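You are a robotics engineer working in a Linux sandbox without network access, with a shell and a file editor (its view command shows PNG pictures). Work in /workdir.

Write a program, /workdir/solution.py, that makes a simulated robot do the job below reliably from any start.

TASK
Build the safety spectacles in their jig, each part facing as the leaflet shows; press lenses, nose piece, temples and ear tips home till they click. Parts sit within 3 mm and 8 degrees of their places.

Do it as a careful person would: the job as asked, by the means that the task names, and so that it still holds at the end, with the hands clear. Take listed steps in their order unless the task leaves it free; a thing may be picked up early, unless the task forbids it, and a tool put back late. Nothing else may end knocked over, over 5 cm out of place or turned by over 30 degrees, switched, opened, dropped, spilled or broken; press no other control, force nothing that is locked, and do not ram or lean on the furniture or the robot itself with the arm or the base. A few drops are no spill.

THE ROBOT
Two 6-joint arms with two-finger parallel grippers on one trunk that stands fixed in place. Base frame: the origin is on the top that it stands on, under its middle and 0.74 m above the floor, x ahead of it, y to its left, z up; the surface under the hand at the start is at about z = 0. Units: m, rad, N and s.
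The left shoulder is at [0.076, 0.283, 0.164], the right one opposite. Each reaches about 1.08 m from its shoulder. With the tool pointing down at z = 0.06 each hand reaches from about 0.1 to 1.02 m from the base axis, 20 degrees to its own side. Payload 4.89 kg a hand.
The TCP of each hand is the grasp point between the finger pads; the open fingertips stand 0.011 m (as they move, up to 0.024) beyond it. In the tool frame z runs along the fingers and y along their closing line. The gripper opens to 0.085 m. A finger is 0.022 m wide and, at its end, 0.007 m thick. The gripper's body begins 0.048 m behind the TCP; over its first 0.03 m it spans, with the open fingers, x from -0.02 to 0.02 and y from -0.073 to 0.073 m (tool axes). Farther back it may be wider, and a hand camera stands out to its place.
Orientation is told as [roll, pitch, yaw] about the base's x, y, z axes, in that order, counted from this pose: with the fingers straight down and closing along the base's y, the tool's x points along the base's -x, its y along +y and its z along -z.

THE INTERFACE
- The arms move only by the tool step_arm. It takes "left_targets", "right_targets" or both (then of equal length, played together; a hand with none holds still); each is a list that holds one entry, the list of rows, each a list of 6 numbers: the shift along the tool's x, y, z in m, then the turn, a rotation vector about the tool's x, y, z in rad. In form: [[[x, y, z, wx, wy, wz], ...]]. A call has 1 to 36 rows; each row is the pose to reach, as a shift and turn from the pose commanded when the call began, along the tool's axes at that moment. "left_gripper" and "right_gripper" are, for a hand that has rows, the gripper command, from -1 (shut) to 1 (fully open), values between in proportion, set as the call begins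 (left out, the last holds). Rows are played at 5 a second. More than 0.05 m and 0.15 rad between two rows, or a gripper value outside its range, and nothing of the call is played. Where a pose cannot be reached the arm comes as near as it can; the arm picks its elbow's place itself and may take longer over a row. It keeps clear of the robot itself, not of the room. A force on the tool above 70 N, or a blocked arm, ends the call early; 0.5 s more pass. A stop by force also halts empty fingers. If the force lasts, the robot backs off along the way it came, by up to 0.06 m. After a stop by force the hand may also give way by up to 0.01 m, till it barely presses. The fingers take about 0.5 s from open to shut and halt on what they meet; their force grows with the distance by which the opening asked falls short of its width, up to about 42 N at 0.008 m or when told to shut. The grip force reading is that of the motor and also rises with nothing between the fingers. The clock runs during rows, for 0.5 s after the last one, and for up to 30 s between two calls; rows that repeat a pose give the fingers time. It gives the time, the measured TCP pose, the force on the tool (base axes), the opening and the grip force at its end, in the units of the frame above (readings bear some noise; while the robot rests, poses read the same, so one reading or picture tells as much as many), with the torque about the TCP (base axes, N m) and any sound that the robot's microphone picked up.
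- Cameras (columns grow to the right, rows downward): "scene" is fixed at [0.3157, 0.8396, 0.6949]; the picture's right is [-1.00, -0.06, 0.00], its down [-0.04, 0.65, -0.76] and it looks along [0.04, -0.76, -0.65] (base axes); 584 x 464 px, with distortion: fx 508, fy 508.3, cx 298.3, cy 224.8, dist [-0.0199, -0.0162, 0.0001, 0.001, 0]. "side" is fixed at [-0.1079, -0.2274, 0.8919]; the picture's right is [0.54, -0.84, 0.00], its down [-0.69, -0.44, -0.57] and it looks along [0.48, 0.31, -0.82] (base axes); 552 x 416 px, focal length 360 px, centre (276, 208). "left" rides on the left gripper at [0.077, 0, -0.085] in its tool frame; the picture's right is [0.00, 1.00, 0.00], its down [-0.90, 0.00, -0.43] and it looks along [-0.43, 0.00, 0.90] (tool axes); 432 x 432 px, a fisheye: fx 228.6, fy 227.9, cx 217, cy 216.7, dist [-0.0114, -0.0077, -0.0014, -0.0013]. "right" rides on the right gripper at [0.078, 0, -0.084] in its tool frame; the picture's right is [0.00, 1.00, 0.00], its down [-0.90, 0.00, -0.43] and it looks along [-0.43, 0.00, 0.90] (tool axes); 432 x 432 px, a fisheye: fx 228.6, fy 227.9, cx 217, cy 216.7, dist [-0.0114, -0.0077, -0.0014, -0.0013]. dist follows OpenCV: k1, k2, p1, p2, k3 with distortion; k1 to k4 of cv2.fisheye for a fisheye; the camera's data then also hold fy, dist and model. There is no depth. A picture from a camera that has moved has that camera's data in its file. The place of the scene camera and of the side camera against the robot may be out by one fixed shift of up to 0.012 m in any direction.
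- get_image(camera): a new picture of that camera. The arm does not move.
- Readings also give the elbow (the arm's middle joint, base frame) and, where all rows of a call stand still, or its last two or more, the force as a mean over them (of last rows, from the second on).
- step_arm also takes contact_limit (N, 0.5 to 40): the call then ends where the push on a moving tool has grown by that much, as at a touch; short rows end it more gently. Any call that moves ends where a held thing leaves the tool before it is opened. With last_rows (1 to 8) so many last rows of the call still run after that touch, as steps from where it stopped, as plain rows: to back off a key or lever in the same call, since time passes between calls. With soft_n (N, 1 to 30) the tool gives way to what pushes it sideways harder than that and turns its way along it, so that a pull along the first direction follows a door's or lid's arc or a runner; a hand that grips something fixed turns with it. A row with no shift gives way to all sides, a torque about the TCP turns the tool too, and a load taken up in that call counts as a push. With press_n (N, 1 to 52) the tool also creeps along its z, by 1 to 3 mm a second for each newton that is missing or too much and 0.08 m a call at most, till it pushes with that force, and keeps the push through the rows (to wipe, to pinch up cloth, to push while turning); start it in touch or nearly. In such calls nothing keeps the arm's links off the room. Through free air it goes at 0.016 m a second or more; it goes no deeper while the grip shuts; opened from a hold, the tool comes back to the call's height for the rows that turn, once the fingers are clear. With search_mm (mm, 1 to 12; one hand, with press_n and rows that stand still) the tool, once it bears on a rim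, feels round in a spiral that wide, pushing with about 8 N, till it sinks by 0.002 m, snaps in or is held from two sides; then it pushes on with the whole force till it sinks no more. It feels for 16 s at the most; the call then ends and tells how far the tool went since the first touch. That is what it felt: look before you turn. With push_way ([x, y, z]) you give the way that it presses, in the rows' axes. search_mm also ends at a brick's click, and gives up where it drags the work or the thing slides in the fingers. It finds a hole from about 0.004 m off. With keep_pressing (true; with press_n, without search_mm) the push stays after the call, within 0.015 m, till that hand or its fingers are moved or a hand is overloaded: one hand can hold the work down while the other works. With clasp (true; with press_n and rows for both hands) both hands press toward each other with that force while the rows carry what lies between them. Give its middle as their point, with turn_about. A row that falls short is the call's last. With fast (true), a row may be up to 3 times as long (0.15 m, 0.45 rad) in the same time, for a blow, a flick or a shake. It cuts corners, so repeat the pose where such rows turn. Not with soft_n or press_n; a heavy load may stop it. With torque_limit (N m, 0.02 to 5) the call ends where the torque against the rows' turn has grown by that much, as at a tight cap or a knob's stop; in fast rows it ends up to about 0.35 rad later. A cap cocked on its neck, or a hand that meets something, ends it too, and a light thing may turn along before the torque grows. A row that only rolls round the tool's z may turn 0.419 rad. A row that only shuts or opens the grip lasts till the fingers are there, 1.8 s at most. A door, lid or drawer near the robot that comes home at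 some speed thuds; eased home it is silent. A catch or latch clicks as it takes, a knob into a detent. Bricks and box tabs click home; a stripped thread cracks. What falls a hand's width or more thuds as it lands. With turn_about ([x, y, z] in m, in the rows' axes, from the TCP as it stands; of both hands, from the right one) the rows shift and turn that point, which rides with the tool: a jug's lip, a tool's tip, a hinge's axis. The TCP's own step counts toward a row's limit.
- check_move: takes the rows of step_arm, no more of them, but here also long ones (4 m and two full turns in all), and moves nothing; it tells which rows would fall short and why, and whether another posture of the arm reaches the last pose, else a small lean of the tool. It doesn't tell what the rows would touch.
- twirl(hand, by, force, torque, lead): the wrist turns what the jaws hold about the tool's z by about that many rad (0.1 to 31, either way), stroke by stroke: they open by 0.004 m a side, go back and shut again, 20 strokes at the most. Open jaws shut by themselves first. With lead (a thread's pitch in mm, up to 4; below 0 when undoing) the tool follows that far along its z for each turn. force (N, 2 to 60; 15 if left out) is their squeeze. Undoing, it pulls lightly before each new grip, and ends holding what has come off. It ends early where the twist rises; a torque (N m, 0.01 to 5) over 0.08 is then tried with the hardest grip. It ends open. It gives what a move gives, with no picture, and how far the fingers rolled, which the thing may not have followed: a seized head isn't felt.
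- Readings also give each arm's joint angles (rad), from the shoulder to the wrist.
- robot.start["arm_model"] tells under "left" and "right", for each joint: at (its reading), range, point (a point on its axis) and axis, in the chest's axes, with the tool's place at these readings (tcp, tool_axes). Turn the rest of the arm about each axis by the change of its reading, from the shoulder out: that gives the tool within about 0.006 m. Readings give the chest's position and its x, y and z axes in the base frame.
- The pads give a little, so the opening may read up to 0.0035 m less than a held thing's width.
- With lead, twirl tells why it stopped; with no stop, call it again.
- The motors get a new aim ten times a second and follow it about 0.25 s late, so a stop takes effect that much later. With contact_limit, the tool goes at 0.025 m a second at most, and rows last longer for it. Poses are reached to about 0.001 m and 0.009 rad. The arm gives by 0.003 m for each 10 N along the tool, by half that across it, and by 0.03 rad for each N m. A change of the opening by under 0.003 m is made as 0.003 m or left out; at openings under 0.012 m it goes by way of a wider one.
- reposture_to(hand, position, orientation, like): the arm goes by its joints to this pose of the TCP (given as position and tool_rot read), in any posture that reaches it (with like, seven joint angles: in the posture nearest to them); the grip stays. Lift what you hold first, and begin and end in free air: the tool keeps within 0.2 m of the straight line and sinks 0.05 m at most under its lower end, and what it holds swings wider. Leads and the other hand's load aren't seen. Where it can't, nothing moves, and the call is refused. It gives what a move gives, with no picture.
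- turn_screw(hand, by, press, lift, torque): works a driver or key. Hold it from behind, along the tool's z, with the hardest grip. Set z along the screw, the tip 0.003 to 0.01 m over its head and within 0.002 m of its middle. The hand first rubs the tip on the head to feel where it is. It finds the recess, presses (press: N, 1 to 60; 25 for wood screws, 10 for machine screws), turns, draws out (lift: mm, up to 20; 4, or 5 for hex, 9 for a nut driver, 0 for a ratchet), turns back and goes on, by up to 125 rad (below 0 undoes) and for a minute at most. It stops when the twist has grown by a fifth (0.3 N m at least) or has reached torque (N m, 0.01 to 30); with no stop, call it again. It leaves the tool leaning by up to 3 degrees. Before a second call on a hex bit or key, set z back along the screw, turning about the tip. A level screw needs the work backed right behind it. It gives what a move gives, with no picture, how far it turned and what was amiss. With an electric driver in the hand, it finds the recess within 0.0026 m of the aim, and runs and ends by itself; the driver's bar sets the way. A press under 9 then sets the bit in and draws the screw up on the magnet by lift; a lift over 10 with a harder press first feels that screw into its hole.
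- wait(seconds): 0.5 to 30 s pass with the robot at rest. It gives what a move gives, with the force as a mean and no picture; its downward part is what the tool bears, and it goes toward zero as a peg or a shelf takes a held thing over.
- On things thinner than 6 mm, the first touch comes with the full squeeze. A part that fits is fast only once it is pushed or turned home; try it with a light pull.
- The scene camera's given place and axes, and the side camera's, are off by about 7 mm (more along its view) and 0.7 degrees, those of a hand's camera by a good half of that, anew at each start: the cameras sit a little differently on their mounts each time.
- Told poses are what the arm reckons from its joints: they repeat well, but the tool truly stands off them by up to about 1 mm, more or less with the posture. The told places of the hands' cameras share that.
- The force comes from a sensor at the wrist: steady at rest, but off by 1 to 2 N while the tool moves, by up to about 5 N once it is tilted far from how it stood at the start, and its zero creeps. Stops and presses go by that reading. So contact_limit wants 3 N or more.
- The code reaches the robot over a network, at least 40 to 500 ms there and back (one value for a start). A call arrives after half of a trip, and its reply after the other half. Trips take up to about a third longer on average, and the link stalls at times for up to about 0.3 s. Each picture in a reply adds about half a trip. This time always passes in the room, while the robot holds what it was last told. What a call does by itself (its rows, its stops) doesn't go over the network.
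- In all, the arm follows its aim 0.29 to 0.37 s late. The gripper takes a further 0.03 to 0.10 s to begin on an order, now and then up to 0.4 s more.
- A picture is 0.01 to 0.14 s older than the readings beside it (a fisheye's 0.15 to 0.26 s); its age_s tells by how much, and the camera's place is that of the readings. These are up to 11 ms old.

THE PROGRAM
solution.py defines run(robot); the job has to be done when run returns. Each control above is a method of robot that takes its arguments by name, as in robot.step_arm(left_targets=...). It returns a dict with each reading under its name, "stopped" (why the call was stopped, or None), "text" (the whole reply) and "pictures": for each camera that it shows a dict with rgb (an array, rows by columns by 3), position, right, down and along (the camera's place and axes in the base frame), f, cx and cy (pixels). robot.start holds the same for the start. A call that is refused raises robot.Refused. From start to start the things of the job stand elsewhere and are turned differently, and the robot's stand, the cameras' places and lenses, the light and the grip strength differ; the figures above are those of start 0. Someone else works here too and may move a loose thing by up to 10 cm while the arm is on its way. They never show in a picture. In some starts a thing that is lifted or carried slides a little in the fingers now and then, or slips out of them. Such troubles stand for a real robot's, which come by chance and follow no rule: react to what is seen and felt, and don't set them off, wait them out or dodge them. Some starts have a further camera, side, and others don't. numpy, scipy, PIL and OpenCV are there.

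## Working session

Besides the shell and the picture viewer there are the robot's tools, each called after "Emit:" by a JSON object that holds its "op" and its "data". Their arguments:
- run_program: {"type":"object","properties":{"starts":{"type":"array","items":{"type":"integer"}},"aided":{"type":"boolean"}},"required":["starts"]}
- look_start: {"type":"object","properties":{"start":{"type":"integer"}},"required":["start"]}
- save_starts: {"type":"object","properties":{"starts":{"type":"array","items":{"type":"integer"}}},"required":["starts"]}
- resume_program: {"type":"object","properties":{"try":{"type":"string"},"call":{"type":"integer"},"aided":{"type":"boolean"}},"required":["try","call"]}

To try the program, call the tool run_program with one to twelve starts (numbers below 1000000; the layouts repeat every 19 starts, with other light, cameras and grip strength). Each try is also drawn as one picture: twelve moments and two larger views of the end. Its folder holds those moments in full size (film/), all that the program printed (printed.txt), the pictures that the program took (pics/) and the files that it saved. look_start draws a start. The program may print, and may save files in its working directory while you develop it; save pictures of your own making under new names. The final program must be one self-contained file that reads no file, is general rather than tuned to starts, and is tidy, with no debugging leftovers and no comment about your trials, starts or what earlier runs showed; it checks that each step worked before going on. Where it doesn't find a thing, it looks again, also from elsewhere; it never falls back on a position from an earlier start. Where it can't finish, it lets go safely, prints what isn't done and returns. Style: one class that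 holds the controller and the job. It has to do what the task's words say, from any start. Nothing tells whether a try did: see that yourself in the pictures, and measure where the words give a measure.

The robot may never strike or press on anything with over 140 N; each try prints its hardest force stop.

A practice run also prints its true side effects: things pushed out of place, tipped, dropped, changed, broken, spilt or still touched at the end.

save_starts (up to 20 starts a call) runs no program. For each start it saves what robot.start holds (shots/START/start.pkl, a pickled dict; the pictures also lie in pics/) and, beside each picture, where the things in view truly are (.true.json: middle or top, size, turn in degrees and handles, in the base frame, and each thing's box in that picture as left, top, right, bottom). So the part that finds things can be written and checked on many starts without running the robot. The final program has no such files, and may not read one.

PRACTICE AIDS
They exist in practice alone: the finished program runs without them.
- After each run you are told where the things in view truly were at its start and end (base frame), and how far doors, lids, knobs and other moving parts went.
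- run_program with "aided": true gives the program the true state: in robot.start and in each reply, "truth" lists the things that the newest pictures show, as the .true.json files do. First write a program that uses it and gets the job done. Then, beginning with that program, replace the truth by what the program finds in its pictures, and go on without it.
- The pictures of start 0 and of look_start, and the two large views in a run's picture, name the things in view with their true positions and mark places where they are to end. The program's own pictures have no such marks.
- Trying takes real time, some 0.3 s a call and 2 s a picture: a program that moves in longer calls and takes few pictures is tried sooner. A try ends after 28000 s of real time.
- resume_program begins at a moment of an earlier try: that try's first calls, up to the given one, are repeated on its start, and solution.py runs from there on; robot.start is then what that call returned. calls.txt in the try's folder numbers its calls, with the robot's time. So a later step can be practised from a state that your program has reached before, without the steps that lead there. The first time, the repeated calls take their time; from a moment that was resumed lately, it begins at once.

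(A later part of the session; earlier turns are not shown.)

```bash
cd /workdir; sed -n 1,470p src/40_robot.py
```

```text
# ---------------------------------------------------------------- the robot and its job

class SpectacleBuilder:
    """Finds the parts with the hand cameras and builds them into the frame, one by one.

    A step that goes wrong raises RuntimeError; build then looks at the table again and repeats it.
    """

    def __init__(self, robot):
        self.robot, self.reading = robot, robot.start
        chest = np.array(robot.start["chest position"])
        self.arms = {hand: arm_build(robot.start["arm_model"][hand], chest) for hand in HANDS}
        self.aims = {hand: self.tool(hand) for hand in HANDS}
        self.openings = {hand: WIDEST for hand in HANDS}
        self.mounts = {hand: np.eye(4) for hand in HANDS}
        self.things, self.frame, self.jig, self.held = [], None, None, None
        self.clutter = solids(np.eye(4), [block(300, 900, -900, 900, 0, 268)])
        self.refused, self.mirages, self.doubted = [], [], np.eye(4)
        self.snapped, self.surveys, self.random = False, 0, np.random.default_rng(0)

    # ------------------------------------------------------------ moving

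    def tool(self, hand):
        axes = Rotation.from_euler("xyz", self.reading[hand + "_tool_rot"]).as_matrix()
        return pose(self.reading[hand + "_position"], axes) @ DOWN

    def force(self, hand):
        """The upward force on a tool."""
        return self.reading[hand + "_contact_force"][2]

    def rows(self, hand, poses):
        """Poses as the rows of a call, with turns that run on past half a turn."""
        rows = [untwist(inverse(self.aims[hand]) @ T) for T in poses]
        for before, row in zip(rows, rows[1:]):
            whole = 2 * np.pi * row[3:] / (norm(row[3:]) + 1e-12)
            row[3:] = min((row[3:] + count * whole for count in (0, -1, 1)), key=lambda one: norm(one - before[3:]))
        return {hand + "_targets": [[row.tolist() for row in rows]]}

    def play(self, hand, poses, **limits):
        """Plays poses as rows and tells whether they ran to their end without a stop."""
        for first in range(0, len(poses), 20):
            some = poses[first:first + 20]
            self.reading = self.robot.step_arm(
                **self.rows(hand, some), **{hand + "_gripper": 2 * self.openings[hand] / WIDEST - 1}, **limits)
            for sound in re.findall(r"\b(snap|pop)\b", self.reading["text"]):
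                self.snapped = sound == "snap"
            short = "out of reach" in self.reading["text"] and gap(self.tool(hand), some[-1])[0] > 0.003
            self.aims[hand] = self.tool(hand) if self.reading["stopped"] or short else some[-1]
            self.check_hold()
            if self.reading["stopped"]:
                return False
            if short:
                raise RuntimeError(f"the {hand} hand cannot get there")
        return True

    def check_hold(self):
        plan = self.held
        if plan and not self.snapped and (self.reading[plan.hand + "_width"] < 0.5 * plan.width
                                          or "left the tool" in (self.reading["stopped"] or "")):
            self.forget(plan.part)
            self.held = None
            raise RuntimeError(f"the {plan.part.kind} slipped out of the fingers")

    def move(self, hand, poses):
        """Plays poses in free air and checks that the tool arrives."""
        done = self.play(hand, poses + poses[-1:] * 2)
        distance, angle = gap(self.tool(hand), poses[-1])
        if distance > 0.003:
            self.aims[hand] = self.tool(hand)
        if not done or distance > 0.015 or angle > 3:
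            raise RuntimeError(f"the {hand} hand was held up on its way")

    def line(self, hand, T, stride=0.015):
        self.move(hand, straight(self.aims[hand], T, stride))

    def rise(self, hand, height, stride=0.01):
        self.line(hand, shift(z=height) @ self.aims[hand], stride)

    def feel(self, hand, T, stride, force=4):
        """Moves straight to T and tells whether a touch ended the move before."""
        return not self.play(hand, straight(self.aims[hand], T, stride) + [T], contact_limit=force)

    def descend(self, hand, T, height):
        """Feels its way from where the tool reads to a height over T, which takes up the joints' play."""
        self.aims[hand] = self.tool(hand)
        return self.feel(hand, shift(z=height) @ T, 0.004)

    def set_fingers(self, hand, opening):
        if opening != self.openings[hand]:
            self.openings[hand] = opening
            self.play(hand, [self.aims[hand]] * 3)

    # ------------------------------------------------------------ keeping clear

    def boxes(self, *skipped):
        """Boxes round all that is known to stand on the table."""
        return [box for thing in self.things if not any(thing is other for other in skipped)
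                for box in solids(thing.pose, BULK[thing.kind])]

    def body(self, hand, T, opening):
        return np.concatenate([link_balls(posture(self.arms[hand], T).links), carry(T, hand_balls(opening))])

    def space(self, hand, *skipped, other_at=None):
        """What a hand has to keep clear of, with the other hand at other_at or where it is."""
        other = OTHER[hand]
        table = solids(np.eye(4), [block(-100, 1200, -1200, 1200, -100, 0)])
        body = self.body(other, self.aims[other] if other_at is None else other_at, self.openings[other])
        return SimpleNamespace(hand=hand, pack=packed(table + TRUNK + self.clutter + self.boxes(*skipped)),
                               other=np.concatenate([body[body[:, 3] > 0.005], body[::23]]))

    def room(self, space, T, balls):
        """How much nearer to anything a hand's balls at T and its arm might be; below zero if too near."""
        arm = posture(self.arms[space.hand], T)
        if arm.room < 0 or any(hand == space.hand and norm((T - bad)[:3, 3]) < 0.012 and norm(T - bad) < 0.3
                               for hand, bad in self.refused):
            return -0.05
        hand, wrist, upper = carry(T, balls), link_balls(arm.links[5:]), link_balls(arm.links[2:5])
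        moving = np.concatenate([hand[hand[:, 3] > 0.005], wrist])
        return min(clearance(hand, space.pack), clearance(np.concatenate([wrist, upper]), space.pack) - 0.003,
                   apart(moving, link_balls(arm.links[:3])) - 0.028, clearance(moving, POLE_PACK) - 0.026,
                   apart(np.concatenate([moving, upper]), space.other) - 0.03, 0.2 * (arm.room - 0.04))

    def route(self, space, end, balls, margin=0.012):
        """Poses that lead a hand to end, clear of everything and permitted by the robot, or None."""
        arm, start = self.arms[space.hand], self.aims[space.hand]
        ends = [(T[:3, 3], self.room(space, T, balls)) for T in (start, end)]

        def needed(T):
            return min([margin] + [room - 0.001 + max(0.12, -12 * room) * max(0, norm(T[:3, 3] - place) - 0.02)
                                  for place, room in ends])

        def through(*stops):
            way = [stops[0]]
            for stop in stops[1:]:
                if max(gap(way[-1], stop)) > 1e-4:
                    way += swing(arm, way[-1], stop)[:-1] + [stop]
            fine = [T for before, after in zip(way, way[1:]) for T in straight(before, after, 0.02)]
            clear = all(self.room(space, T, balls) >= needed(T) for first in (2, 0, 1, 3) for T in fine[first::4])
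            return way if clear else None

        def ways():
            top = max(start[2, 3], end[2, 3])
            for height in (top, top + 0.04, top + 0.09, max(top, 0.26), max(top, 0.34)):
                yield through(start, *(shift(z=height - T[2, 3]) @ T for T in (start, end)), end)
            random, trees = self.random, ([[start]], [[end]])
            for side in (0, 1) * 100:
                branch = trees[side][-1 - int(len(trees[side]) * random.random() ** 2)]
                outward = (0.36, -0.15 * arm.side, 0.3) - branch[-1][:3, 3]
                step = [*(random.normal(0, 0.04, 3) + 0.6 * random.random() * outward),
                        *random.normal(0, 0.25, 3) * random.integers(2)]
                if leg := through(branch[-1], nudge(branch[-1], step)):
                    trees[side].append(branch + leg[1:])
                    other = min(trees[1 - side], key=lambda way: norm(way[-1] - leg[-1]) - 0.02 * len(way))
                    if link := through(leg[-1], other[-1]):
                        yield (trees[side][-1] + link[1:] + other[-2::-1])[::1 - 2 * side]

        if ends[1][1] < -0.002:
            return None
        found = (way[1:] or [end] for way in ways() if way)
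        return next((way for way in itertools.islice(found, 6) if self.permitted(space.hand, way)), None)

    def permitted(self, hand, poses):
        """Asks the robot whether it would play poses, and remembers the first that it would not."""
        poses = poses[::-1][::(len(poses) + 35) // 36][::-1]
        refusal = re.search(r"row (\d+):", self.robot.check_move(**self.rows(hand, poses))["text"])
        if refusal:
            self.refused.append((hand, poses[int(refusal[1]) - 1]))
        return not refusal

    def travel(self, hand, T, required=True):
        """Takes a hand, with what it holds, to T by a clear way and tells whether there was one."""
        space, balls = self.space(hand), hand_balls(self.openings[hand])
        if self.held and self.held.hand == hand:
            kind = self.held.part.kind
            points = apply(inverse(self.held.tool), skin(kind)[::5])
            sagged = points - SAG[kind] * T[2, :3]
            balls = np.concatenate([hand_balls(self.held.width), specks(points), specks(sagged)])
            space = self.space(hand, self.held.part)
        for margin in (0.012, 0.008, 0.005, 0.003, 0.003) if required else (0.012,):
            if way := self.route(space, T, balls, margin):
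                self.move(hand, way)
                return True
        if required:
            raise RuntimeError(f"no clear way for the {hand} hand")
        return False

    def parking(self, hand, part=None):
        """Where a hand waits while the other one deals with a part."""
        near = part and norm((centre(part.kind, part.pose) - self.arms[hand].base)[:2]) < 0.33
        return (TUCKED if near else PARKED)[hand]

    def park(self, hand, part=None):
        T = self.parking(hand, part)
        if gap(self.aims[hand], T)[0] > 0.02 and not self.travel(hand, T, required=False):
            self.travel(OTHER[hand], PARKED[OTHER[hand]])
            self.travel(hand, T)

    # ------------------------------------------------------------ looking

    def look(self, hand):
        """A view from a hand's camera; fingers that hold a part are left to screens."""
        picture = self.robot.get_image(camera=hand)["pictures"][hand]
        balls = {side: self.body(side, self.tool(side), self.reading[side + "_width"]) for side in HANDS}
        if self.held:
            balls[self.held.hand] = balls[self.held.hand][balls[self.held.hand][:, 3] > 0.005]
        view = make_view(picture, np.concatenate([TRUNK_BALLS, *balls.values()]))
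        view.hand = hand
        self.settle([view])
        return view

    def screens(self, *skipped):
        """Boxes round all that may hide something from a camera."""
        fingers = solids(self.tool(self.held.hand), finger_blocks(self.held.width)) if self.held else []
        return self.boxes(*skipped) + TRUNK + fingers

    def settle(self, views):
        """Brings views into line with what is known of the cameras and the plates."""
        for view in views:
            seat_view(view, self.mounts[view.hand])
            shade_view(view, self.all_of("jig", "holder", "lens rest"))

    def all_of(self, *kinds, built=None):
        return [thing for thing in self.things if thing.kind in kinds and built in (None, thing.seat is not None)]

    def add(self, kind, T):
        self.things.append(SimpleNamespace(kind=kind, pose=T, seat=None, score=1.0))
        return self.things[-1]

    def forget(self, part):
        self.things = [thing for thing in self.things if thing is not part]

    def look_round(self, hand, thing, count, earlier=(), face=None, distance=0.13, slants=(12, 32, 50)):
        """Close views of a thing from well spread directions, by choice along the axis face."""
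        self.set_fingers(hand, WIDEST)
        space, balls, screens = self.space(hand), hand_balls(WIDEST), self.screens(thing)
        target, points = centre(thing.kind, thing.pose), skin(thing.kind)
        points = apply(thing.pose, points[::len(points) // 60])
        options, views = [], []
        for yaw, slant, farther in itertools.product(range(-180, 180, 30), slants, (0, 0.05, 0.11)):
            T = hand_pose(target, yaw, slant - 17)
            back = apply(turn("z", yaw) @ turn("y", -slant), (0, 0, 1.0))
            T[:3, 3] += back * (distance + farther) - T[:3, :3] @ CAMERA
            if self.room(space, T, balls) > 0.012:
                blocked = hidden(apply(T, CAMERA), points, screens).mean()
                facing = 0 if face is None else min(abs(back @ face), 0.6)
                options.append((T, back, facing - 5 * farther - 1.5 * blocked))
        seen_from = [view.camera[:3, 3] - target for view in earlier]

        def worth(option):
            T, back, merit = option
            novelty = min([1.1] + [np.arccos(np.clip(back @ way / norm(way), -1, 1)) for way in seen_from])
            rolls = [posture(self.arms[hand], one).joints[5] for one in (T, self.aims[hand])]
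            return merit + novelty - 0.05 * abs(rolls[0] - rolls[1])

        for _ in range(count + 6):
            if options and len(views) < count:
                T, back, _ = options.pop(int(np.argmax([worth(option) for option in options])))
                if self.travel(hand, T, required=False):
                    views.append(self.look(hand))
                    seen_from.append(back)
        return views

    def overview(self):
        """Views of the whole table from above by both hands, from other places each time."""
        views, aside = [], (0.0, 0.04, -0.04)[self.surveys % 3]
        self.surveys += 1
        for hand in sorted(HANDS, key=lambda hand: self.aims[hand][2, 3]):
            self.park(OTHER[hand])
            side = -self.arms[hand].side
            for x, y, yaw, lean in ((0.36, 0.36, 0, -15), (0.27, 0.1, -20, -5), (0.42, 0.1, -165, -8),
                                    (0.42, 0.3, -135, -12)):
                T = hand_pose((x + aside / 2, side * (y - aside), 0.3), side * (yaw + 400 * abs(aside)), lean)
                if self.travel(hand, T, required=False):
                    self.set_fingers(hand, WIDEST)
                    views.append(self.look(hand))
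        return views

    def calibrate(self, hand, views):
        """Finds how a camera sits on its hand, from its views of the frame."""
        views = [view for view in views if view.hand == hand]
        shape, T = SHAPES["frame"], self.frame.pose
        found = fit(shape, "blue", T, views, freedom(T, (15, 15, 0, 0, 0, 5)), (), (14, 10, 7, 5, 3, 2, 2),
                    [0.005, 0.005, 0.01, 0.01, 0.01, 0.01])
        self.note("calib", found, self.frame)
        if found.support < 0.4:
            raise RuntimeError(f"the {hand} camera does not see the frame clearly")
        self.mounts[hand] = self.mounts[hand] @ found.mount
        self.place_frame(found.pose)
        self.settle(views)

    def place_frame(self, T):
        self.frame.pose, self.jig.pose = T, T @ shift(z=-JIG_HEIGHT)
        for thing in self.things:
            if thing.seat is not None:
                thing.pose = T @ thing.seat

    def get_bearings(self):
        """Finds the frame, calibrates both cameras on it and takes stock of the table."""
        self.things = []
        views = self.overview()
        self.frame, self.jig = self.add("frame", np.eye(4)), self.add("jig", np.eye(4))
        for hand in HANDS:
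            own = [view for view in views if view.hand == hand]
            self.frame.pose = find_frame(own)
            self.calibrate(hand, own)
        self.take_stock(views)
        for hand in HANDS[::-1]:
            self.park(OTHER[hand])
            views += self.look_round(hand, self.frame, 4, distance=0.125)
            self.calibrate(hand, views)
        self.take_stock(views)

    def take_stock(self, views):
        """Finds the leaflet, the plates, the loose parts and other obstacles in views of the table."""
        earlier = self.all_of(*HOLDS, built=False)
        self.things = [self.frame, self.jig] + self.all_of(*HOLDS, built=True)
        leaflet = self.add("leaflet", find_leaflet(views))
        taken = solids(self.jig.pose, BULK["jig"][:1])
        taken += solids(leaflet.pose @ turn("x", 27), [block(-220, 220, 0, 400, 0, 1)])
        plates = []
        for _ in range(3):
            score, T = find_plate(views, taken)
            found = fit(SHAPES["holder"][:1], "solid", T, views, freedom(T, (5, 5, 0, 0, 0, 3)), self.boxes())
            plates.append((score + found.support, found.pose))
            taken += solids(T, BULK["holder"][:1])
        plates = [T for _, T in sorted(plates, key=lambda plate: -plate[0])[:2]]
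        for kind, T in zip(("lens rest", "holder"), sorted(plates, key=lambda T: creaminess(views, T))):
            self.add(kind, self.facing_on(T))
        self.settle(views)
        for kind in ("lens", "ear tip", "nose piece", "temple", "side shield"):
            wanted = sum(step == kind for step, _ in STEPS) - len(self.all_of(kind))
            if wanted:
                found = self.search(kind, views, (*TABLE[0], 0.002), TABLE[1], 0.004)
                found = distinct(kind, found + [(0.45, part.pose) for part in earlier if part.kind == kind])
                found = [(score - 0.3 * sum(step == kind and norm(centre(kind, T) - place) < 0.02
                                            for step, place in self.mirages), T) for score, T in found]
                for score, T in sorted(found, key=lambda one: -one[0])[:wanted]:
                    self.add(kind, T).score = score
        self.clutter = find_clutter([without(view, "solid", self.things, ()) for view in views]) + self.backdrop()

    def backdrop(self):
        """A box over all that lies behind the leaflet, where the hands have nothing to do."""
        return solids(shift(x=self.all_of("leaflet")[0].pose[0, 3]), [block(190, 700, -900, 900, 0, 330)])

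    def facing_on(self, T):
        """Of the two headings of a thing that looks alike from both ends, that nearer to the frame's."""
        return T if T[:3, 0] @ self.frame.pose[:3, 0] > 0 else T @ turn("z", 180)

    def sockets(self, kind):
        """The poses in which the holder keeps parts of a kind."""
        return [holder.pose @ socket for holder in self.all_of("holder") for socket in SOCKETS.get(kind, ())]

    def search(self, kind, views, low, high, step, skipped=None):
        """Scored poses, best first, at which the views show a part that is not known yet."""
        colour = COLOURS[kind]
        akin = [thing for thing in self.things if thing is not skipped and COLOURS.get(thing.kind) in AKIN[colour]]
        views = [without(view, colour, akin, self.all_of("leaflet")) for view in views]
        boxes = self.screens(skipped)
        sockets = self.sockets(kind)
        stands = [(T @ turn("z", yaw), bonus) for T in sockets for yaw, bonus in ((0, 0.1), (180, 0.05))]
        stands += [(skipped.pose, 0.0)] if skipped else []

        def inside(T):
            return ((T[:2, 3] > low[:2]) & (T[:2, 3] < high[:2])).all()

        standing = [apply(T, skin(kind)[::4]) for T in sockets if inside(T)]
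        likely = [lump for lump in lumps(views, colour, low, (*high[:2], TALLEST[kind]), step, boxes)
                  if np.ptp(lump, axis=0).max() < 0.05 + np.ptp(skin(kind), axis=0).max()
                  and (kind == "temple" or self.supported(kind, lump))
                  and all(norm((lump.mean(0) - arm.base)[:2]) > 0.1 for arm in self.arms.values())]
        found = [recognise(kind, lump, step, views, boxes, stands) for lump in likely[:16] + standing]
        if kind == "side shield":
            found += [find_sleeve(views, temple.pose, self.screens(skipped, temple))
                      for temple in self.all_of("temple", built=True) if inside(temple.pose)
                      and all(gap(temple.pose, other.pose)[0] > 0.01 for other in self.all_of(kind, built=True))]
        return distinct(kind, [(score, T) for score, T in found
                               if score > 0.3 and self.supported(kind, apply(T, skin(kind)))])

    def supported(self, kind, points):
        """Whether a part's points reach down to the table or a fixture, or else hang on a temple."""
        temples = [box for temple in self.all_of("temple") for box in solids(temple.pose, BULK["temple"])]
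        return points[:, 2].min() < 0.048 or kind != "temple" and within(points, temples, 0.006).any()

    def examine(self, hand, part):
        """Measures a loose part in close views, which it returns."""
        kind, middle, views = part.kind, centre(part.kind, part.pose), []
        face = part.pose[:3, 0] if kind in ("side shield", "temple", "ear tip") else None
        reach, distance = (0.075, 0.17) if kind == "temple" else (0.05, 0.13)
        for count in (3, 2):
            views += self.look_round(hand, part, count, views, face, distance)
            found = self.search(kind, views, (*(middle[:2] - reach), 0.001), middle + reach, 0.0025, part)
            found = [(score - 4 * norm(centre(kind, T) - middle), score, T) for score, T in found if score > 0.55]
            if found:
                _, part.score, T = max(found, key=lambda one: one[0])
                part.pose = by_stripe(views, T, self.screens(part)) if kind == "temple" else T
                self.refine(part, views)
                return views
        self.forget(part)
        self.mirages.append((kind, middle))
        raise RuntimeError(f"the {kind} is not where it was seen")

    def refine(self, part, views):
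        """Fits a loose part's pose closely to views.

        One that is all but level is taken to rest on its support, and one in the holder to share its heading.
        """
        kind = part.kind
        usual = {"lens": self.facing_on, "temple": laid_flat}.get(kind, np.copy)
        T = usual(part.pose)
        middle, (angle, rest) = pose(centre(kind, T)), rest_angle(kind, T)
        lean, swivel = (0.3 if angle < 5 else 4), 4
        if angle < 5:
            levelling = twist([0, 0, 0, *np.cross(T[:3, :3] @ RESTS[kind][rest][2, :3], (0, 0, 1))])
            T = middle @ levelling @ inverse(middle) @ T
            for socket in self.sockets(kind):
                off = (heading(socket) - heading(T) + 90) % 180 - 90
                if gap(socket, T)[0] < 0.012 and abs(off) < 12:
                    T, swivel = T @ turn("z", off), 0.2
        T = usual(fit(SHAPES[kind], COLOURS[kind], T, views, freedom(T, (2, 2, 2, lean, lean, swivel), middle),
                      self.screens(part), (4, 3, 2, 2)).pose)
        part.pose = shift(z=max(0, -0.0005 - apply(T, skin(kind))[:, 2].min())) @ T

    def fit_frame(self, views):
        """Fits the frame and its temples, which have a little play in the jig, to views."""
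        T, temples = in_jig(self.frame.pose), self.all_of("temple", built=True)
        shape = SHAPES["frame"] + [apply(temple.seat, piece) for temple in temples for piece in SHAPES["temple"]]
        lean = 0.3 if temples else 0.1
        found = fit(shape, "striped", T, views, freedom(T, (1.5, 1.5, 0.7, lean, lean, 0.7)),
                    self.screens(self.frame, self.jig, *temples), (6, 4, 2, 2))
        self.note("frame", found, self.frame)
        if found.count > 100 and found.support < 0.07:
            raise RuntimeError("the frame is not where it was")
        return found.pose

    # ------------------------------------------------------------ choosing a grip

    def passable(self, space, T, opening, height):
        """Whether a hand can come straight down to T from a height."""
        balls = hand_balls(opening)
        return all(self.room(space, shift(z=z) @ T, balls) > 0.0004
                   for z in np.linspace(0, height, int(height / 0.02) + 2))

    def choose_grip(self, part, start, ends, height, spaces, options):
        """The best hand and grip of the options to take a part from start and lower it from a height to an end."""
        def cost(option):
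            grip, roll, spare, end = option
            return (grip.cost + roll / 900 - 100 * spare + gap(start, end)[1] / 120 + 5 * (end - ends[0])[2, 3]
                    + sum(((180 - tilt(T @ grip.tool)) / 40) ** 2 for T in (start, end)))

        failures = collections.Counter()
        for option in sorted(itertools.product(options, (0, 180), (2 * SPARE, SPARE), ends), key=cost):
            grip, roll, spare, end = option
            tool, short = grip.tool @ turn("z", roll), (end - ends[0])[2, 3]
            for space in spaces:
                key = space.hand, grip.group, roll, spare, id(end)
                if failures[key] < 3:
                    opening, release = (wide_enough(part.kind, T, grip, extra) for T, extra in ((start, spare), (end, SPARE)))
                    if (self.passable(space, start @ tool, opening, APPROACH[part.kind])
                            and self.passable(space, end @ tool, release, height - short)):
                        return SimpleNamespace(
                            hand=space.hand, part=part, tool=tool, width=grip.width, opening=opening, release=release,
                            end=end, short=short, height=height - short, low=start[2, :3] @ grip.up > 0.9,
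                            cost=cost(option), building=True)
                    failures[key] += 1
        return None

    def table_poses(self, part, goal, rest):
        """Poses on free spots of the table in which a part could rest on its way to the goal."""
```

```bash
cd /workdir; sed -n 471,925p src/40_robot.py
```

```text
        kind, size = part.kind, np.ptp(skin(part.kind), axis=0).max()
        around = packed(TRUNK + self.clutter + self.boxes(part))
        spots = [spot for spot in lattice((0.18, -0.34, 0.03), (0.46, 0.34, 0.03), 0.04).reshape(-1, 3)
                 if clearance(np.array([[*spot, 0.01 + size / 2]]), around) > 0.03]
        spots.sort(key=lambda spot: norm(2 * spot - goal[:3, 3] - part.pose[:3, 3])
                   - 4 * clearance(np.array([[*spot[:2], 0.1, 0.09]]), around))
        for spot, yaw in itertools.product(spots[:15:3], (0, 45, -45, 90, -90, 135, -135, 180)):
            T = turn("z", heading(goal) + yaw) @ rest
            T[:3, 3] = (spot - centre(kind, T)) * [1, 1, 0]
            yield shift(z=-apply(T, skin(kind))[:, 2].min()) @ T

    def plan(self, part, goal, hands):
        """A grip that takes a part to its goal or, failing that, to a better place to take it from."""
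        kind, start = part.kind, shift(z=0.0012) @ part.pose
        height = RIM[kind] + SAG[kind] + 0.03
        spaces = [self.space(hand, part, other_at=self.parking(OTHER[hand], part)) for hand in hands]
        pack, goal = spaces[0].pack, shift(z=CATCH[kind] * (kind == "lens")) @ goal
        builders = roomy(kind, goal, [grip for grip in grips(kind) if grip.builds], pack)
        ends = [goal] + {"lens": [goal @ turn("z", 180)], "side shield": [shift(z=0.04) @ goal]}.get(kind, [])
        direct = self.choose_grip(part, start, ends, height, spaces, roomy(kind, start, builders, pack))
        if direct:
            return direct
        takers, rests = roomy(kind, start, grips(kind), pack), RESTS[kind][kind not in STANDING:]
        swivel = turn("z", self.random.uniform(-90, 90))
        detours = [(rest, True) for rest in rests] + [
            (swivel @ rest, False) for rest in sorted(rests, key=lambda rest: -rest[2, 2])]
        for rest, last in detours:
            for T in self.table_poses(part, goal, rest):
                now, later = roomy(kind, T, takers, pack), roomy(kind, T, builders, pack)
                if not now or last and not later:
                    break
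                first = self.choose_grip(part, start, [T], 0.03 + SAG[kind], spaces, now)
                if first and (not last or self.choose_grip(part, T, ends, height, spaces, later)):
                    first.building = False
                    return first
        return None

    def confirm(self, plan):
        """Whether the hand has a way, which the robot permits, to both ends of a plan."""
        self.set_fingers(plan.hand, plan.opening)
        space = self.space(plan.hand, plan.part)
        for T, opening, height in ((plan.part.pose @ plan.tool, plan.opening, APPROACH[plan.part.kind]),
                                   (plan.end @ plan.tool, plan.release, plan.height)):
            way = self.route(space, shift(z=height) @ T, hand_balls(opening))
            if way is None or not self.permitted(plan.hand, way + straight(way[-1], T)):
                self.refused.append((plan.hand, T))
                return False
        return True

    # ------------------------------------------------------------ handling

    def last_look(self, plan, views):
        """Takes the hand over a part and checks that it still lies as in the views; a doubt counts once for a place."""
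        part, before = plan.part, plan.part.pose
        self.travel(plan.hand, shift(z=APPROACH[part.kind]) @ before @ plan.tool)
        view = self.look(plan.hand)
        there = fit(SHAPES[part.kind], COLOURS[part.kind], before, [view], freedom(before, (1.5, 1.5, 0.5, 1, 1, 2)),
                    self.screens(part), (4, 2))
        self.note("there", there, part)
        if there.count <= 20 or there.support > (0.15 if part.kind == "side shield" else 0.35):
            self.refine(part, views + [view])
        elif gap(self.doubted, before)[0] > 0.003:
            self.doubted = before
            self.forget(part)
            raise RuntimeError(f"the {part.kind} has moved")

    def pick(self, plan):
        """Lowers the open fingers round a part, down to the table if it lies flat, and grips it."""
        hand, part = plan.hand, plan.part
        target, height = part.pose @ plan.tool, APPROACH[part.kind]
        plan.idle = self.force(hand)
        if self.descend(hand, target, 0.002 + 0.002 * plan.low) or self.feel(hand, shift(z=-0.003 * plan.low) @ target, 0.001):
            if self.height_over(hand, target) > 0.002:
                self.rise(hand, height)
                raise RuntimeError(f"the fingers met something by the {part.kind}")
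        self.set_fingers(hand, 0.0)
        width = self.reading[hand + "_width"]
        self.note("grip", width=width, height=self.height_over(hand, target))
        if abs(width - plan.width) > min(0.003, 0.5 * plan.width):
            self.set_fingers(hand, plan.opening)
            self.rise(hand, height)
            raise RuntimeError(f"the grip on the {part.kind} missed")
        plan.tool, plan.origin = centred(inverse(part.pose) @ self.tool(hand), plan.tool, plan.width), part.pose
        self.held = plan

    def lift(self):
        """Lifts the gripped part; if it sticks, it is lowered again and let go."""
        plan = self.held
        hand, kind, start = plan.hand, plan.part.kind, self.aims[plan.hand]
        self.rise(hand, 0.035, 0.006)
        if plan.idle - self.force(hand) > 2.7:
            self.feel(hand, start, 0.002, 10)
            self.let_go(APPROACH[kind])
            raise RuntimeError(f"the {kind} did not come along freely")
        if APPROACH[kind] > 0.035:
            self.rise(hand, APPROACH[kind] - 0.035)

    def shoves(self, part):
        """Ways to push a part with the shut fingers to where it can be gripped, best first: hand, start and step."""
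        kind, points = part.kind, apply(part.pose, skin(part.kind))
        middle, around = points.mean(0), packed(TRUNK + self.clutter + self.boxes(part))

        def openness(step):
            return clearance(specks(points[::5] + step), around)

        def cost(option):
            step, lean = option
            outside = np.maximum(np.abs((middle + step)[:2] - (0.33, 0)) - (0.12, 0.28), 0)
            return (0.1 * norm(step) + 0.5 * norm(outside) - min(openness(step), 0.03) + abs(lean) / 2000
                    + 0.005 * self.random.random())

        least = min(openness(0), 0.002) - 0.002
        steps = [apply(turn("z", yaw), (length, 0, 0)) for yaw in range(0, 360, 10) for length in (0.03, 0.055, 0.085)]
        steps = [step for step in steps if all(openness(share * step) > least for share in np.arange(1, 9) / 8)]
        spaces = [self.space(hand, part, other_at=self.parking(OTHER[hand], part))
                  for hand in sorted(HANDS, key=lambda hand: norm(self.arms[hand].base - middle))]
        for step, lean in sorted(itertools.product(steps, (0, -25, 25)), key=cost):
            options = ((space.hand, start, step) for start in pushers(points, step, lean) for space in spaces if all(
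                self.passable(space, shift(*share * step) @ start, 0.0, 0.04) for share in (0, 1, 0.7, 0.35)))
            option = next(options, None)
            if option and roomy(kind, shift(*0.9 * step[:2], 0.0012) @ part.pose, grips(kind), spaces[0].pack):
                yield option

    def shove(self, part):
        """Pushes a part that cannot be gripped out into the open; tells whether there was a way."""
        for hand, start, step in itertools.islice(self.shoves(part), 4):
            self.park(OTHER[hand], part)
            self.set_fingers(hand, 0.0)
            if self.travel(hand, shift(z=0.04) @ start, required=False):
                if self.descend(hand, start, 0.005):
                    self.refused.append((hand, start))
                else:
                    if self.feel(hand, shift(z=-0.003) @ start, 0.001):
                        self.rise(hand, 0.0012)
                    self.note("floor", height=self.height_over(hand, start))
                    self.feel(hand, shift(*step) @ self.aims[hand], 0.005, 6)
                    self.note("shove", x=step[0], y=step[1], went=norm((self.tool(hand) - start)[:2, 3]))
                    part.pose = shift(*(self.tool(hand) - start)[:2, 3]) @ part.pose
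                    self.line(hand, shift(*-0.003 * step / norm(step)) @ self.aims[hand])
                self.rise(hand, 0.04)
                return True
        return False

    def let_go(self, height):
        """Opens the fingers a little and leaves straight up."""
        plan, self.held = self.held, None
        plan.part.pose = self.tool(plan.hand) @ inverse(plan.tool)
        self.set_fingers(plan.hand, plan.release)
        self.rise(plan.hand, height)

    def set_down(self, T):
        """Lowers the held part onto the place T and lets go of it; an upright rod goes back into its holder."""
        plan = self.held
        hand, kind, target = plan.hand, plan.part.kind, T @ plan.tool
        upright = kind not in STANDING and tilt(T) < 20
        self.travel(hand, shift(z=(0.045 if upright else 0.03) + SAG[kind]) @ target)
        if not (upright and kind == "temple" and any(height < 0.02 for height in self.peck(target, 0.024, PECKS))):
            self.feel(hand, shift(z=0.005) @ target, 0.005)
        self.feel(hand, shift(z=-0.007) @ target, 0.001)
        self.let_go(APPROACH[kind])

    def seat_pose(self, kind, seat):
        """Where a part belongs: shields and tips follow the temple that they go on."""
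        if kind in ("side shield", "ear tip"):
            temple = min(self.all_of("temple", built=True), key=lambda one: norm((one.seat - seat)[:2, 3]))
            return temple.pose @ inverse(temple.nominal) @ seat
        return self.frame.pose @ seat

    def fit_held(self, views, spread, starts=((0, 0, 0),)):
        """Fits the held part to views, letting it slide and swivel between the pads.

        Each start is so many mm aside, mm down and degrees round from where the part was gripped.
        """
        plan = self.held
        kind, pads = plan.part.kind, self.tool(plan.hand) @ shift(z=finger_reach(plan.width) - 0.004)
        akin = [thing for thing in self.all_of(kind) if thing is not plan.part]
        views, results = [without(view, COLOURS[kind], (), akin) for view in views], []
        down = -MM * pads[2, :3] * (1, 0, 1)
        for aside, drop, angle in starts:
            T = pads @ pose(drop * down + aside * np.cross((0, 1, 0), down)) @ turn("y", angle) @ inverse(pads) @ plan.part.pose
            ways = freedom(T, (spread[0], 0.5, spread[0], 0.2, spread[1], 0.2), pads)
            results.append(fit(SHAPES[kind], COLOURS[kind], T, views, ways, self.screens(plan.part), (6, 4, 2, 2)))
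        return max(results, key=lambda found: (2 * found.support - 1) * found.count)

    def hover(self, seat):
        """Brings the held part over its seat."""
        plan = self.held
        kind = plan.part.kind
        self.travel(plan.hand, shift(z=RIM[kind] + max(0.028, SAG[kind] + 0.02)) @ self.seat_pose(kind, seat) @ plan.tool)
        plan.part.pose = self.tool(plan.hand) @ inverse(plan.tool)

    def watch(self, seat):
        """Measures from the side, with the other hand's camera, whether the held part has slid between the pads."""
        plan = self.held
        self.hover(seat)
        watcher, tool = OTHER[plan.hand], self.tool(plan.hand)
        waiting = self.aims[watcher]
        views = self.look_round(watcher, plan.part, 2, (), tool[:3, 1], 0.17, (50, 65))
        if views:
            agreement = shift(*(self.frame.pose - self.fit_frame(views))[:3, 3])
            for view in views:
                view.camera = agreement @ view.camera
            drops = range(-8, 33, 8) if SAG[plan.part.kind] else (-4, 0, 4)
            steady = self.fit_held(views, (1, 1))
            slid = self.fit_held(views, (4, 5), itertools.product((0,), drops, range(-24, 25, 8)))
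            self.note("still", steady, plan.part)
            self.note("watch", slid, plan.part)
            if slid.support > max(0.4, steady.support + 0.08):
                plan.tool = inverse(slid.pose) @ tool
            self.travel(watcher, waiting)

    def line_up(self, seat):
        """Measures the held part and the frame under it with the hand's own camera; gives the tool's goal."""
        plan = self.held
        hand, part = plan.hand, plan.part
        self.hover(seat)
        views = [self.look(hand)]
        self.place_frame(self.fit_frame(views))
        steady = self.fit_held(views, (0.15, 0.15) if part.kind == "lens" else (0.5, 0.4))
        slid = self.fit_held(views, (3, 5), itertools.product((0, -4, 4), (0, 4), (0, -7, 7)))
        self.note("held", steady, part)
        self.note("slid", slid, part)
        found = slid if slid.support > steady.support + 0.15 else steady
        if found.support > 0.4:
            plan.tool = inverse(found.pose) @ self.tool(hand)
        return self.seat_pose(part.kind, seat) @ plan.tool

    def height_over(self, hand, goal):
        return self.tool(hand)[2, 3] - goal[2, 3]

    def press(self, hand, travel, most=50):
        """Pushes down harder and harder till a click is heard, then takes the push off again by feel."""
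        start, idle = self.aims[hand], self.force(hand)

        def push():
            return self.force(hand) - idle

        depth = travel + 0.004
        while not self.snapped and depth < travel + 0.03 and push() < most:
            deeper = shift(z=-depth) @ start
            if not self.play(hand, straight(self.aims[hand], deeper, 0.002) + [deeper]):
                break
            depth += min(0.003, (most + 5 - push()) * 0.0003)
        self.note("press", push=push(), sunk=self.height_over(hand, start))
        for _ in range(5):
            if push() > 3:
                self.play(hand, [shift(z=0.00025 * push()) @ self.aims[hand]] * 2)
        self.aims[hand] = self.tool(hand)

    def press_on_top(self, hand, part):
        """Presses a part that lies in its seat with the shut fingers, held as upright as there is room for."""
        top, space = apply(part.pose, (0, 0, skin(part.kind)[:, 2].max())), self.space(hand, part)
        yaw = np.degrees(np.arctan2(-self.aims[hand][0, 1], self.aims[hand][1, 1]))
        self.set_fingers(hand, 0.0)
        for lean, swivel in itertools.product((0, 10, -10, 20, -20), (0, 45, -45, 90, -90, 180)):
            target = hand_pose(top, yaw + swivel, lean) @ shift(z=-finger_reach(0.0))
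            above = shift(z=0.012) @ target
            if self.passable(space, shift(z=0.002) @ target, 0.0, 0.03) and self.travel(hand, above, required=False):
                for _ in range(3):
                    self.feel(hand, shift(z=-0.004) @ target, 0.001)
                    self.press(hand, CATCH[part.kind])
                    self.line(hand, above, 0.008)
                    if self.snapped:
                        break
                return self.rise(hand, 0.03)

    def peck(self, goal, rim, spots):
        """Lowers the held part on one spot after another round goal; yields the height at which it stops."""
        hand, highest = self.held.hand, rim
        along = goal[:3, 1] * [1, 1, 0] / norm(goal[:2, 1])
        for number, (u, v) in enumerate(spots):
            spot = shift(*(u * np.cross(along, (0, 0, 1)) + v * along) * MM) @ goal
            if number:
                above = shift(z=highest + 0.004) @ spot
                self.play(hand, straight(self.aims[hand], shift(z=(above - self.aims[hand])[2, 3]) @ self.aims[hand],
                                         0.003) + [above] * 2)
            if number or not self.descend(hand, goal, rim + 0.004):
                self.feel(hand, shift(z=rim - 0.012) @ spot, 0.001)
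            self.note("peck", u=u * MM, v=v * MM, height=self.height_over(hand, goal))
            highest = max(highest, self.height_over(hand, goal))
            yield self.height_over(hand, goal)

    def find_mouth(self, goal, spots, limit):
        """Feels for the mouth of its seat with the held part; gives up at a touch more than limit over the rim."""
        kind, highest = self.held.part.kind, 0.0
        mouth = shift(*self.frame.pose[:3, 1] * 0.0026 * (kind == "side shield")) @ goal
        for height in self.peck(mouth, RIM[kind], spots):
            if self.snapped or height < max(INSIDE[kind], highest - 0.003):
                return True
            if height > RIM[kind] + limit:
                break
            highest = max(highest, height)
        return False

    def insert(self, seat):
        """Takes the held part home, by sight and by touch; the other hand helps to look if that fails."""
        hand, kind = self.held.hand, self.held.part.kind
        for attempt, (count, limit, force) in enumerate(((7, 0.008, 35), (12, 0.008, 50), (len(PECKS), 0.04, 50))):
            if attempt and kind in ("temple", "side shield"):
                self.watch(seat)
            goal = self.line_up(seat)
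            if self.find_mouth(goal, PECKS[:count], limit) and self.push_in(goal, force):
                return self.finish(seat)
            self.rise(hand, 0.02, 0.003)
        raise RuntimeError(f"the {kind} does not go in")

    def push_in(self, goal, force=50):
        """Takes the held part on from the mouth of its seat, and tells whether the fingers are to let go.

        A shield or a tip that is on its temple is let go of even if it sticks: a pull would lift the frame.
        """
        plan = self.held
        hand, kind = plan.hand, plan.part.kind
        if kind == "side shield":
            if not any(self.feel(hand, shift(z=height) @ goal, 0.005, 10) for height in (0.075, plan.short + 0.005)
                       if self.height_over(hand, goal) > height):
                self.feel(hand, shift(z=plan.short - 0.002) @ goal, 0.001, 6)
            self.note("slide", height=self.height_over(hand, goal))
        elif kind not in STANDING:
            self.press(hand, CATCH[kind], force)
        entered = -0.005 < self.height_over(hand, goal) < INSIDE[kind] + 0.002 * (kind == "side shield")
        return self.snapped or kind in ("lens", "nose piece") or kind != "temple" and entered

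    def finish(self, seat):
        """Lets go of the part in its seat, presses it if it has not clicked yet, and checks that it sits there."""
        hand, part = self.held.hand, self.held.part
        self.let_go({"lens": 0.015, "temple": 0.065}.get(part.kind, 0.045))
        part.pose = self.seat_pose(part.kind, seat)
        if part.kind in ("lens", "nose piece") and not self.snapped:
            self.press_on_top(hand, part)
        if part.kind == "side shield":
            self.examine(hand, part)
            self.note("shield", SimpleNamespace(pose=part.pose, support=part.score, count=0),
                      SimpleNamespace(kind=part.kind, pose=self.seat_pose(part.kind, seat)))
            if not self.in_mouth(part, seat, 0.0045):
                raise RuntimeError("the side shield is not down on its temple")
        elif not self.snapped:
            raise RuntimeError(f"the {part.kind} did not click")
        self.count_in(hand, part, seat)

    def in_mouth(self, part, seat, height):
        """Whether a part lies in line with its seat and at most a height over it."""
        off = inverse(self.seat_pose(part.kind, seat)) @ part.pose
        return norm(off[:2, 3]) < 0.004 and off[2, 3] < height and gap(off, np.eye(4))[1] < 20

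    def count_in(self, hand, part, seat):
        """Takes a part as built in. A temple is measured, for the parts that go on it."""
        part.pose = self.seat_pose(part.kind, seat)
        part.nominal, part.seat = seat, inverse(self.frame.pose) @ part.pose
        if part.kind == "temple":
            views = self.look_round(hand, part, 2, (), part.pose[:3, 0], 0.17)
            self.place_frame(self.fit_frame(views))
            found = fit(SHAPES["temple"], "striped", part.pose, views,
                        freedom(part.pose, (0.2, 0.2, 0.3, 0.5, 0.5, 0.5)), self.screens(part), (5, 3, 2))
            self.note("temple", found, part)
            part.pose, part.seat = found.pose, inverse(self.frame.pose) @ found.pose

    def note(self, *what, **more):
        pass

    # ------------------------------------------------------------ the job

    def choose_part(self, kind):
        """The loose part to take next: one that lies in the way, or the one that leaves its twin the shorter way."""
        seats = [self.frame.pose @ other for step, other in self.steps_left() if step == kind]
        points, loose = skin(kind)[::9], self.all_of(kind, built=False)
        if not loose:
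            raise RuntimeError(f"no {kind} is to be seen")
        return min(loose, key=lambda part: norm((part.pose - seats[0])[:3, 3]) - norm((part.pose - seats[-1])[:3, 3])
                   + 30 * cdist(apply(part.pose, points), apply(seats[0], points)).min(initial=0.04)
                   + (part.score < 0.6))

    def do_step(self, kind, seat):
        """Builds one part in, by way of other places on the table if it lies awkwardly."""
        self.snapped, self.refused = False, []
        part, looker, views = self.choose_part(kind), None, []
        for _ in range(16):
            goal = self.seat_pose(kind, seat)
            hands = sorted(HANDS, key=lambda hand: norm(self.arms[hand].base - (part.pose + goal)[:3, 3] / 2)
                           - (hand == looker))
            plan = self.plan(part, goal, hands)
            hand = plan.hand if plan else hands[0]
            if hand != looker:
                self.park(OTHER[hand], part)
                looker, views = hand, self.examine(hand, part)
                if kind == "side shield" and self.in_mouth(part, seat, 0.0045):
                    return self.count_in(hand, part, seat)
            elif plan is None:
                if not self.shove(part):
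                    break
                looker = None
            elif self.confirm(plan):
                self.note("plan", plan, part)
                waiting = plan.building and gap(plan.end, goal)[1] < 90 and self.in_mouth(part, seat, INSIDE[kind])
                self.last_look(plan, views)
                self.pick(plan)
                if waiting:
                    self.line(hand, shift(z=self.height_over(hand, goal @ plan.tool)) @ goal @ plan.tool, 0.002)
                    if self.push_in(goal @ plan.tool):
                        return self.finish(seat)
                self.lift()
                if plan.building:
                    return self.insert(seat if gap(plan.end, goal)[1] < 90 else seat @ turn("z", 180))
                self.set_down(plan.end)
                looker = None
        raise RuntimeError(f"no grip takes the {kind} to its seat")

    def put_back(self):
        """Puts a held part back where it came from or, failing that, down where it is."""
        try:
            self.set_down(self.held.origin)
        except RuntimeError:
            if self.held:
                self.feel(self.held.hand, shift(z=-0.3) @ self.aims[self.held.hand], 0.004)
                self.let_go(0.05)

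    def clear_away(self):
        """Empties both hands and takes them out of the way."""
        if self.held:
            self.put_back()
        for hand in sorted(HANDS, key=lambda hand: -self.aims[hand][2, 3]):
            if gap(self.aims[hand], PARKED[hand])[0] > 0.02 and not self.travel(hand, PARKED[hand], required=False):
                self.feel(hand, shift(z=np.clip(0.25 - self.aims[hand][2, 3], 0.01, 0.1)) @ self.aims[hand], 0.005, 10)
                self.park(hand)

    def steps_left(self):
        return STEPS[len(self.all_of(*HOLDS, built=True)):]

    def build(self):
        """Does the leaflet's steps in their order, and takes stock of the table again after any trouble."""
        troubles, known, stale = 0, False, False
        while troubles < PATIENCE and self.steps_left():
            kind, seat = self.steps_left()[0]
            try:
                if not known:
                    self.get_bearings()
                elif stale:
                    self.clear_away()
                    self.take_stock(self.overview())
                known, stale = True, False
                self.do_step(kind, seat)
            except (RuntimeError, ValueError, self.robot.Refused) as trouble:
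                self.note("trouble", trouble)
                print(f"{kind}: {trouble}")
                troubles, stale = troubles + 1, True
        try:
            self.clear_away()
        except (RuntimeError, self.robot.Refused) as trouble:
            print(f"the hands are not parked: {trouble}")
        left = [kind for kind, _ in self.steps_left()]
        print("not done: " + ", ".join(left) if left else "the spectacles are built")


def run(robot):
    SpectacleBuilder(robot).build()
```

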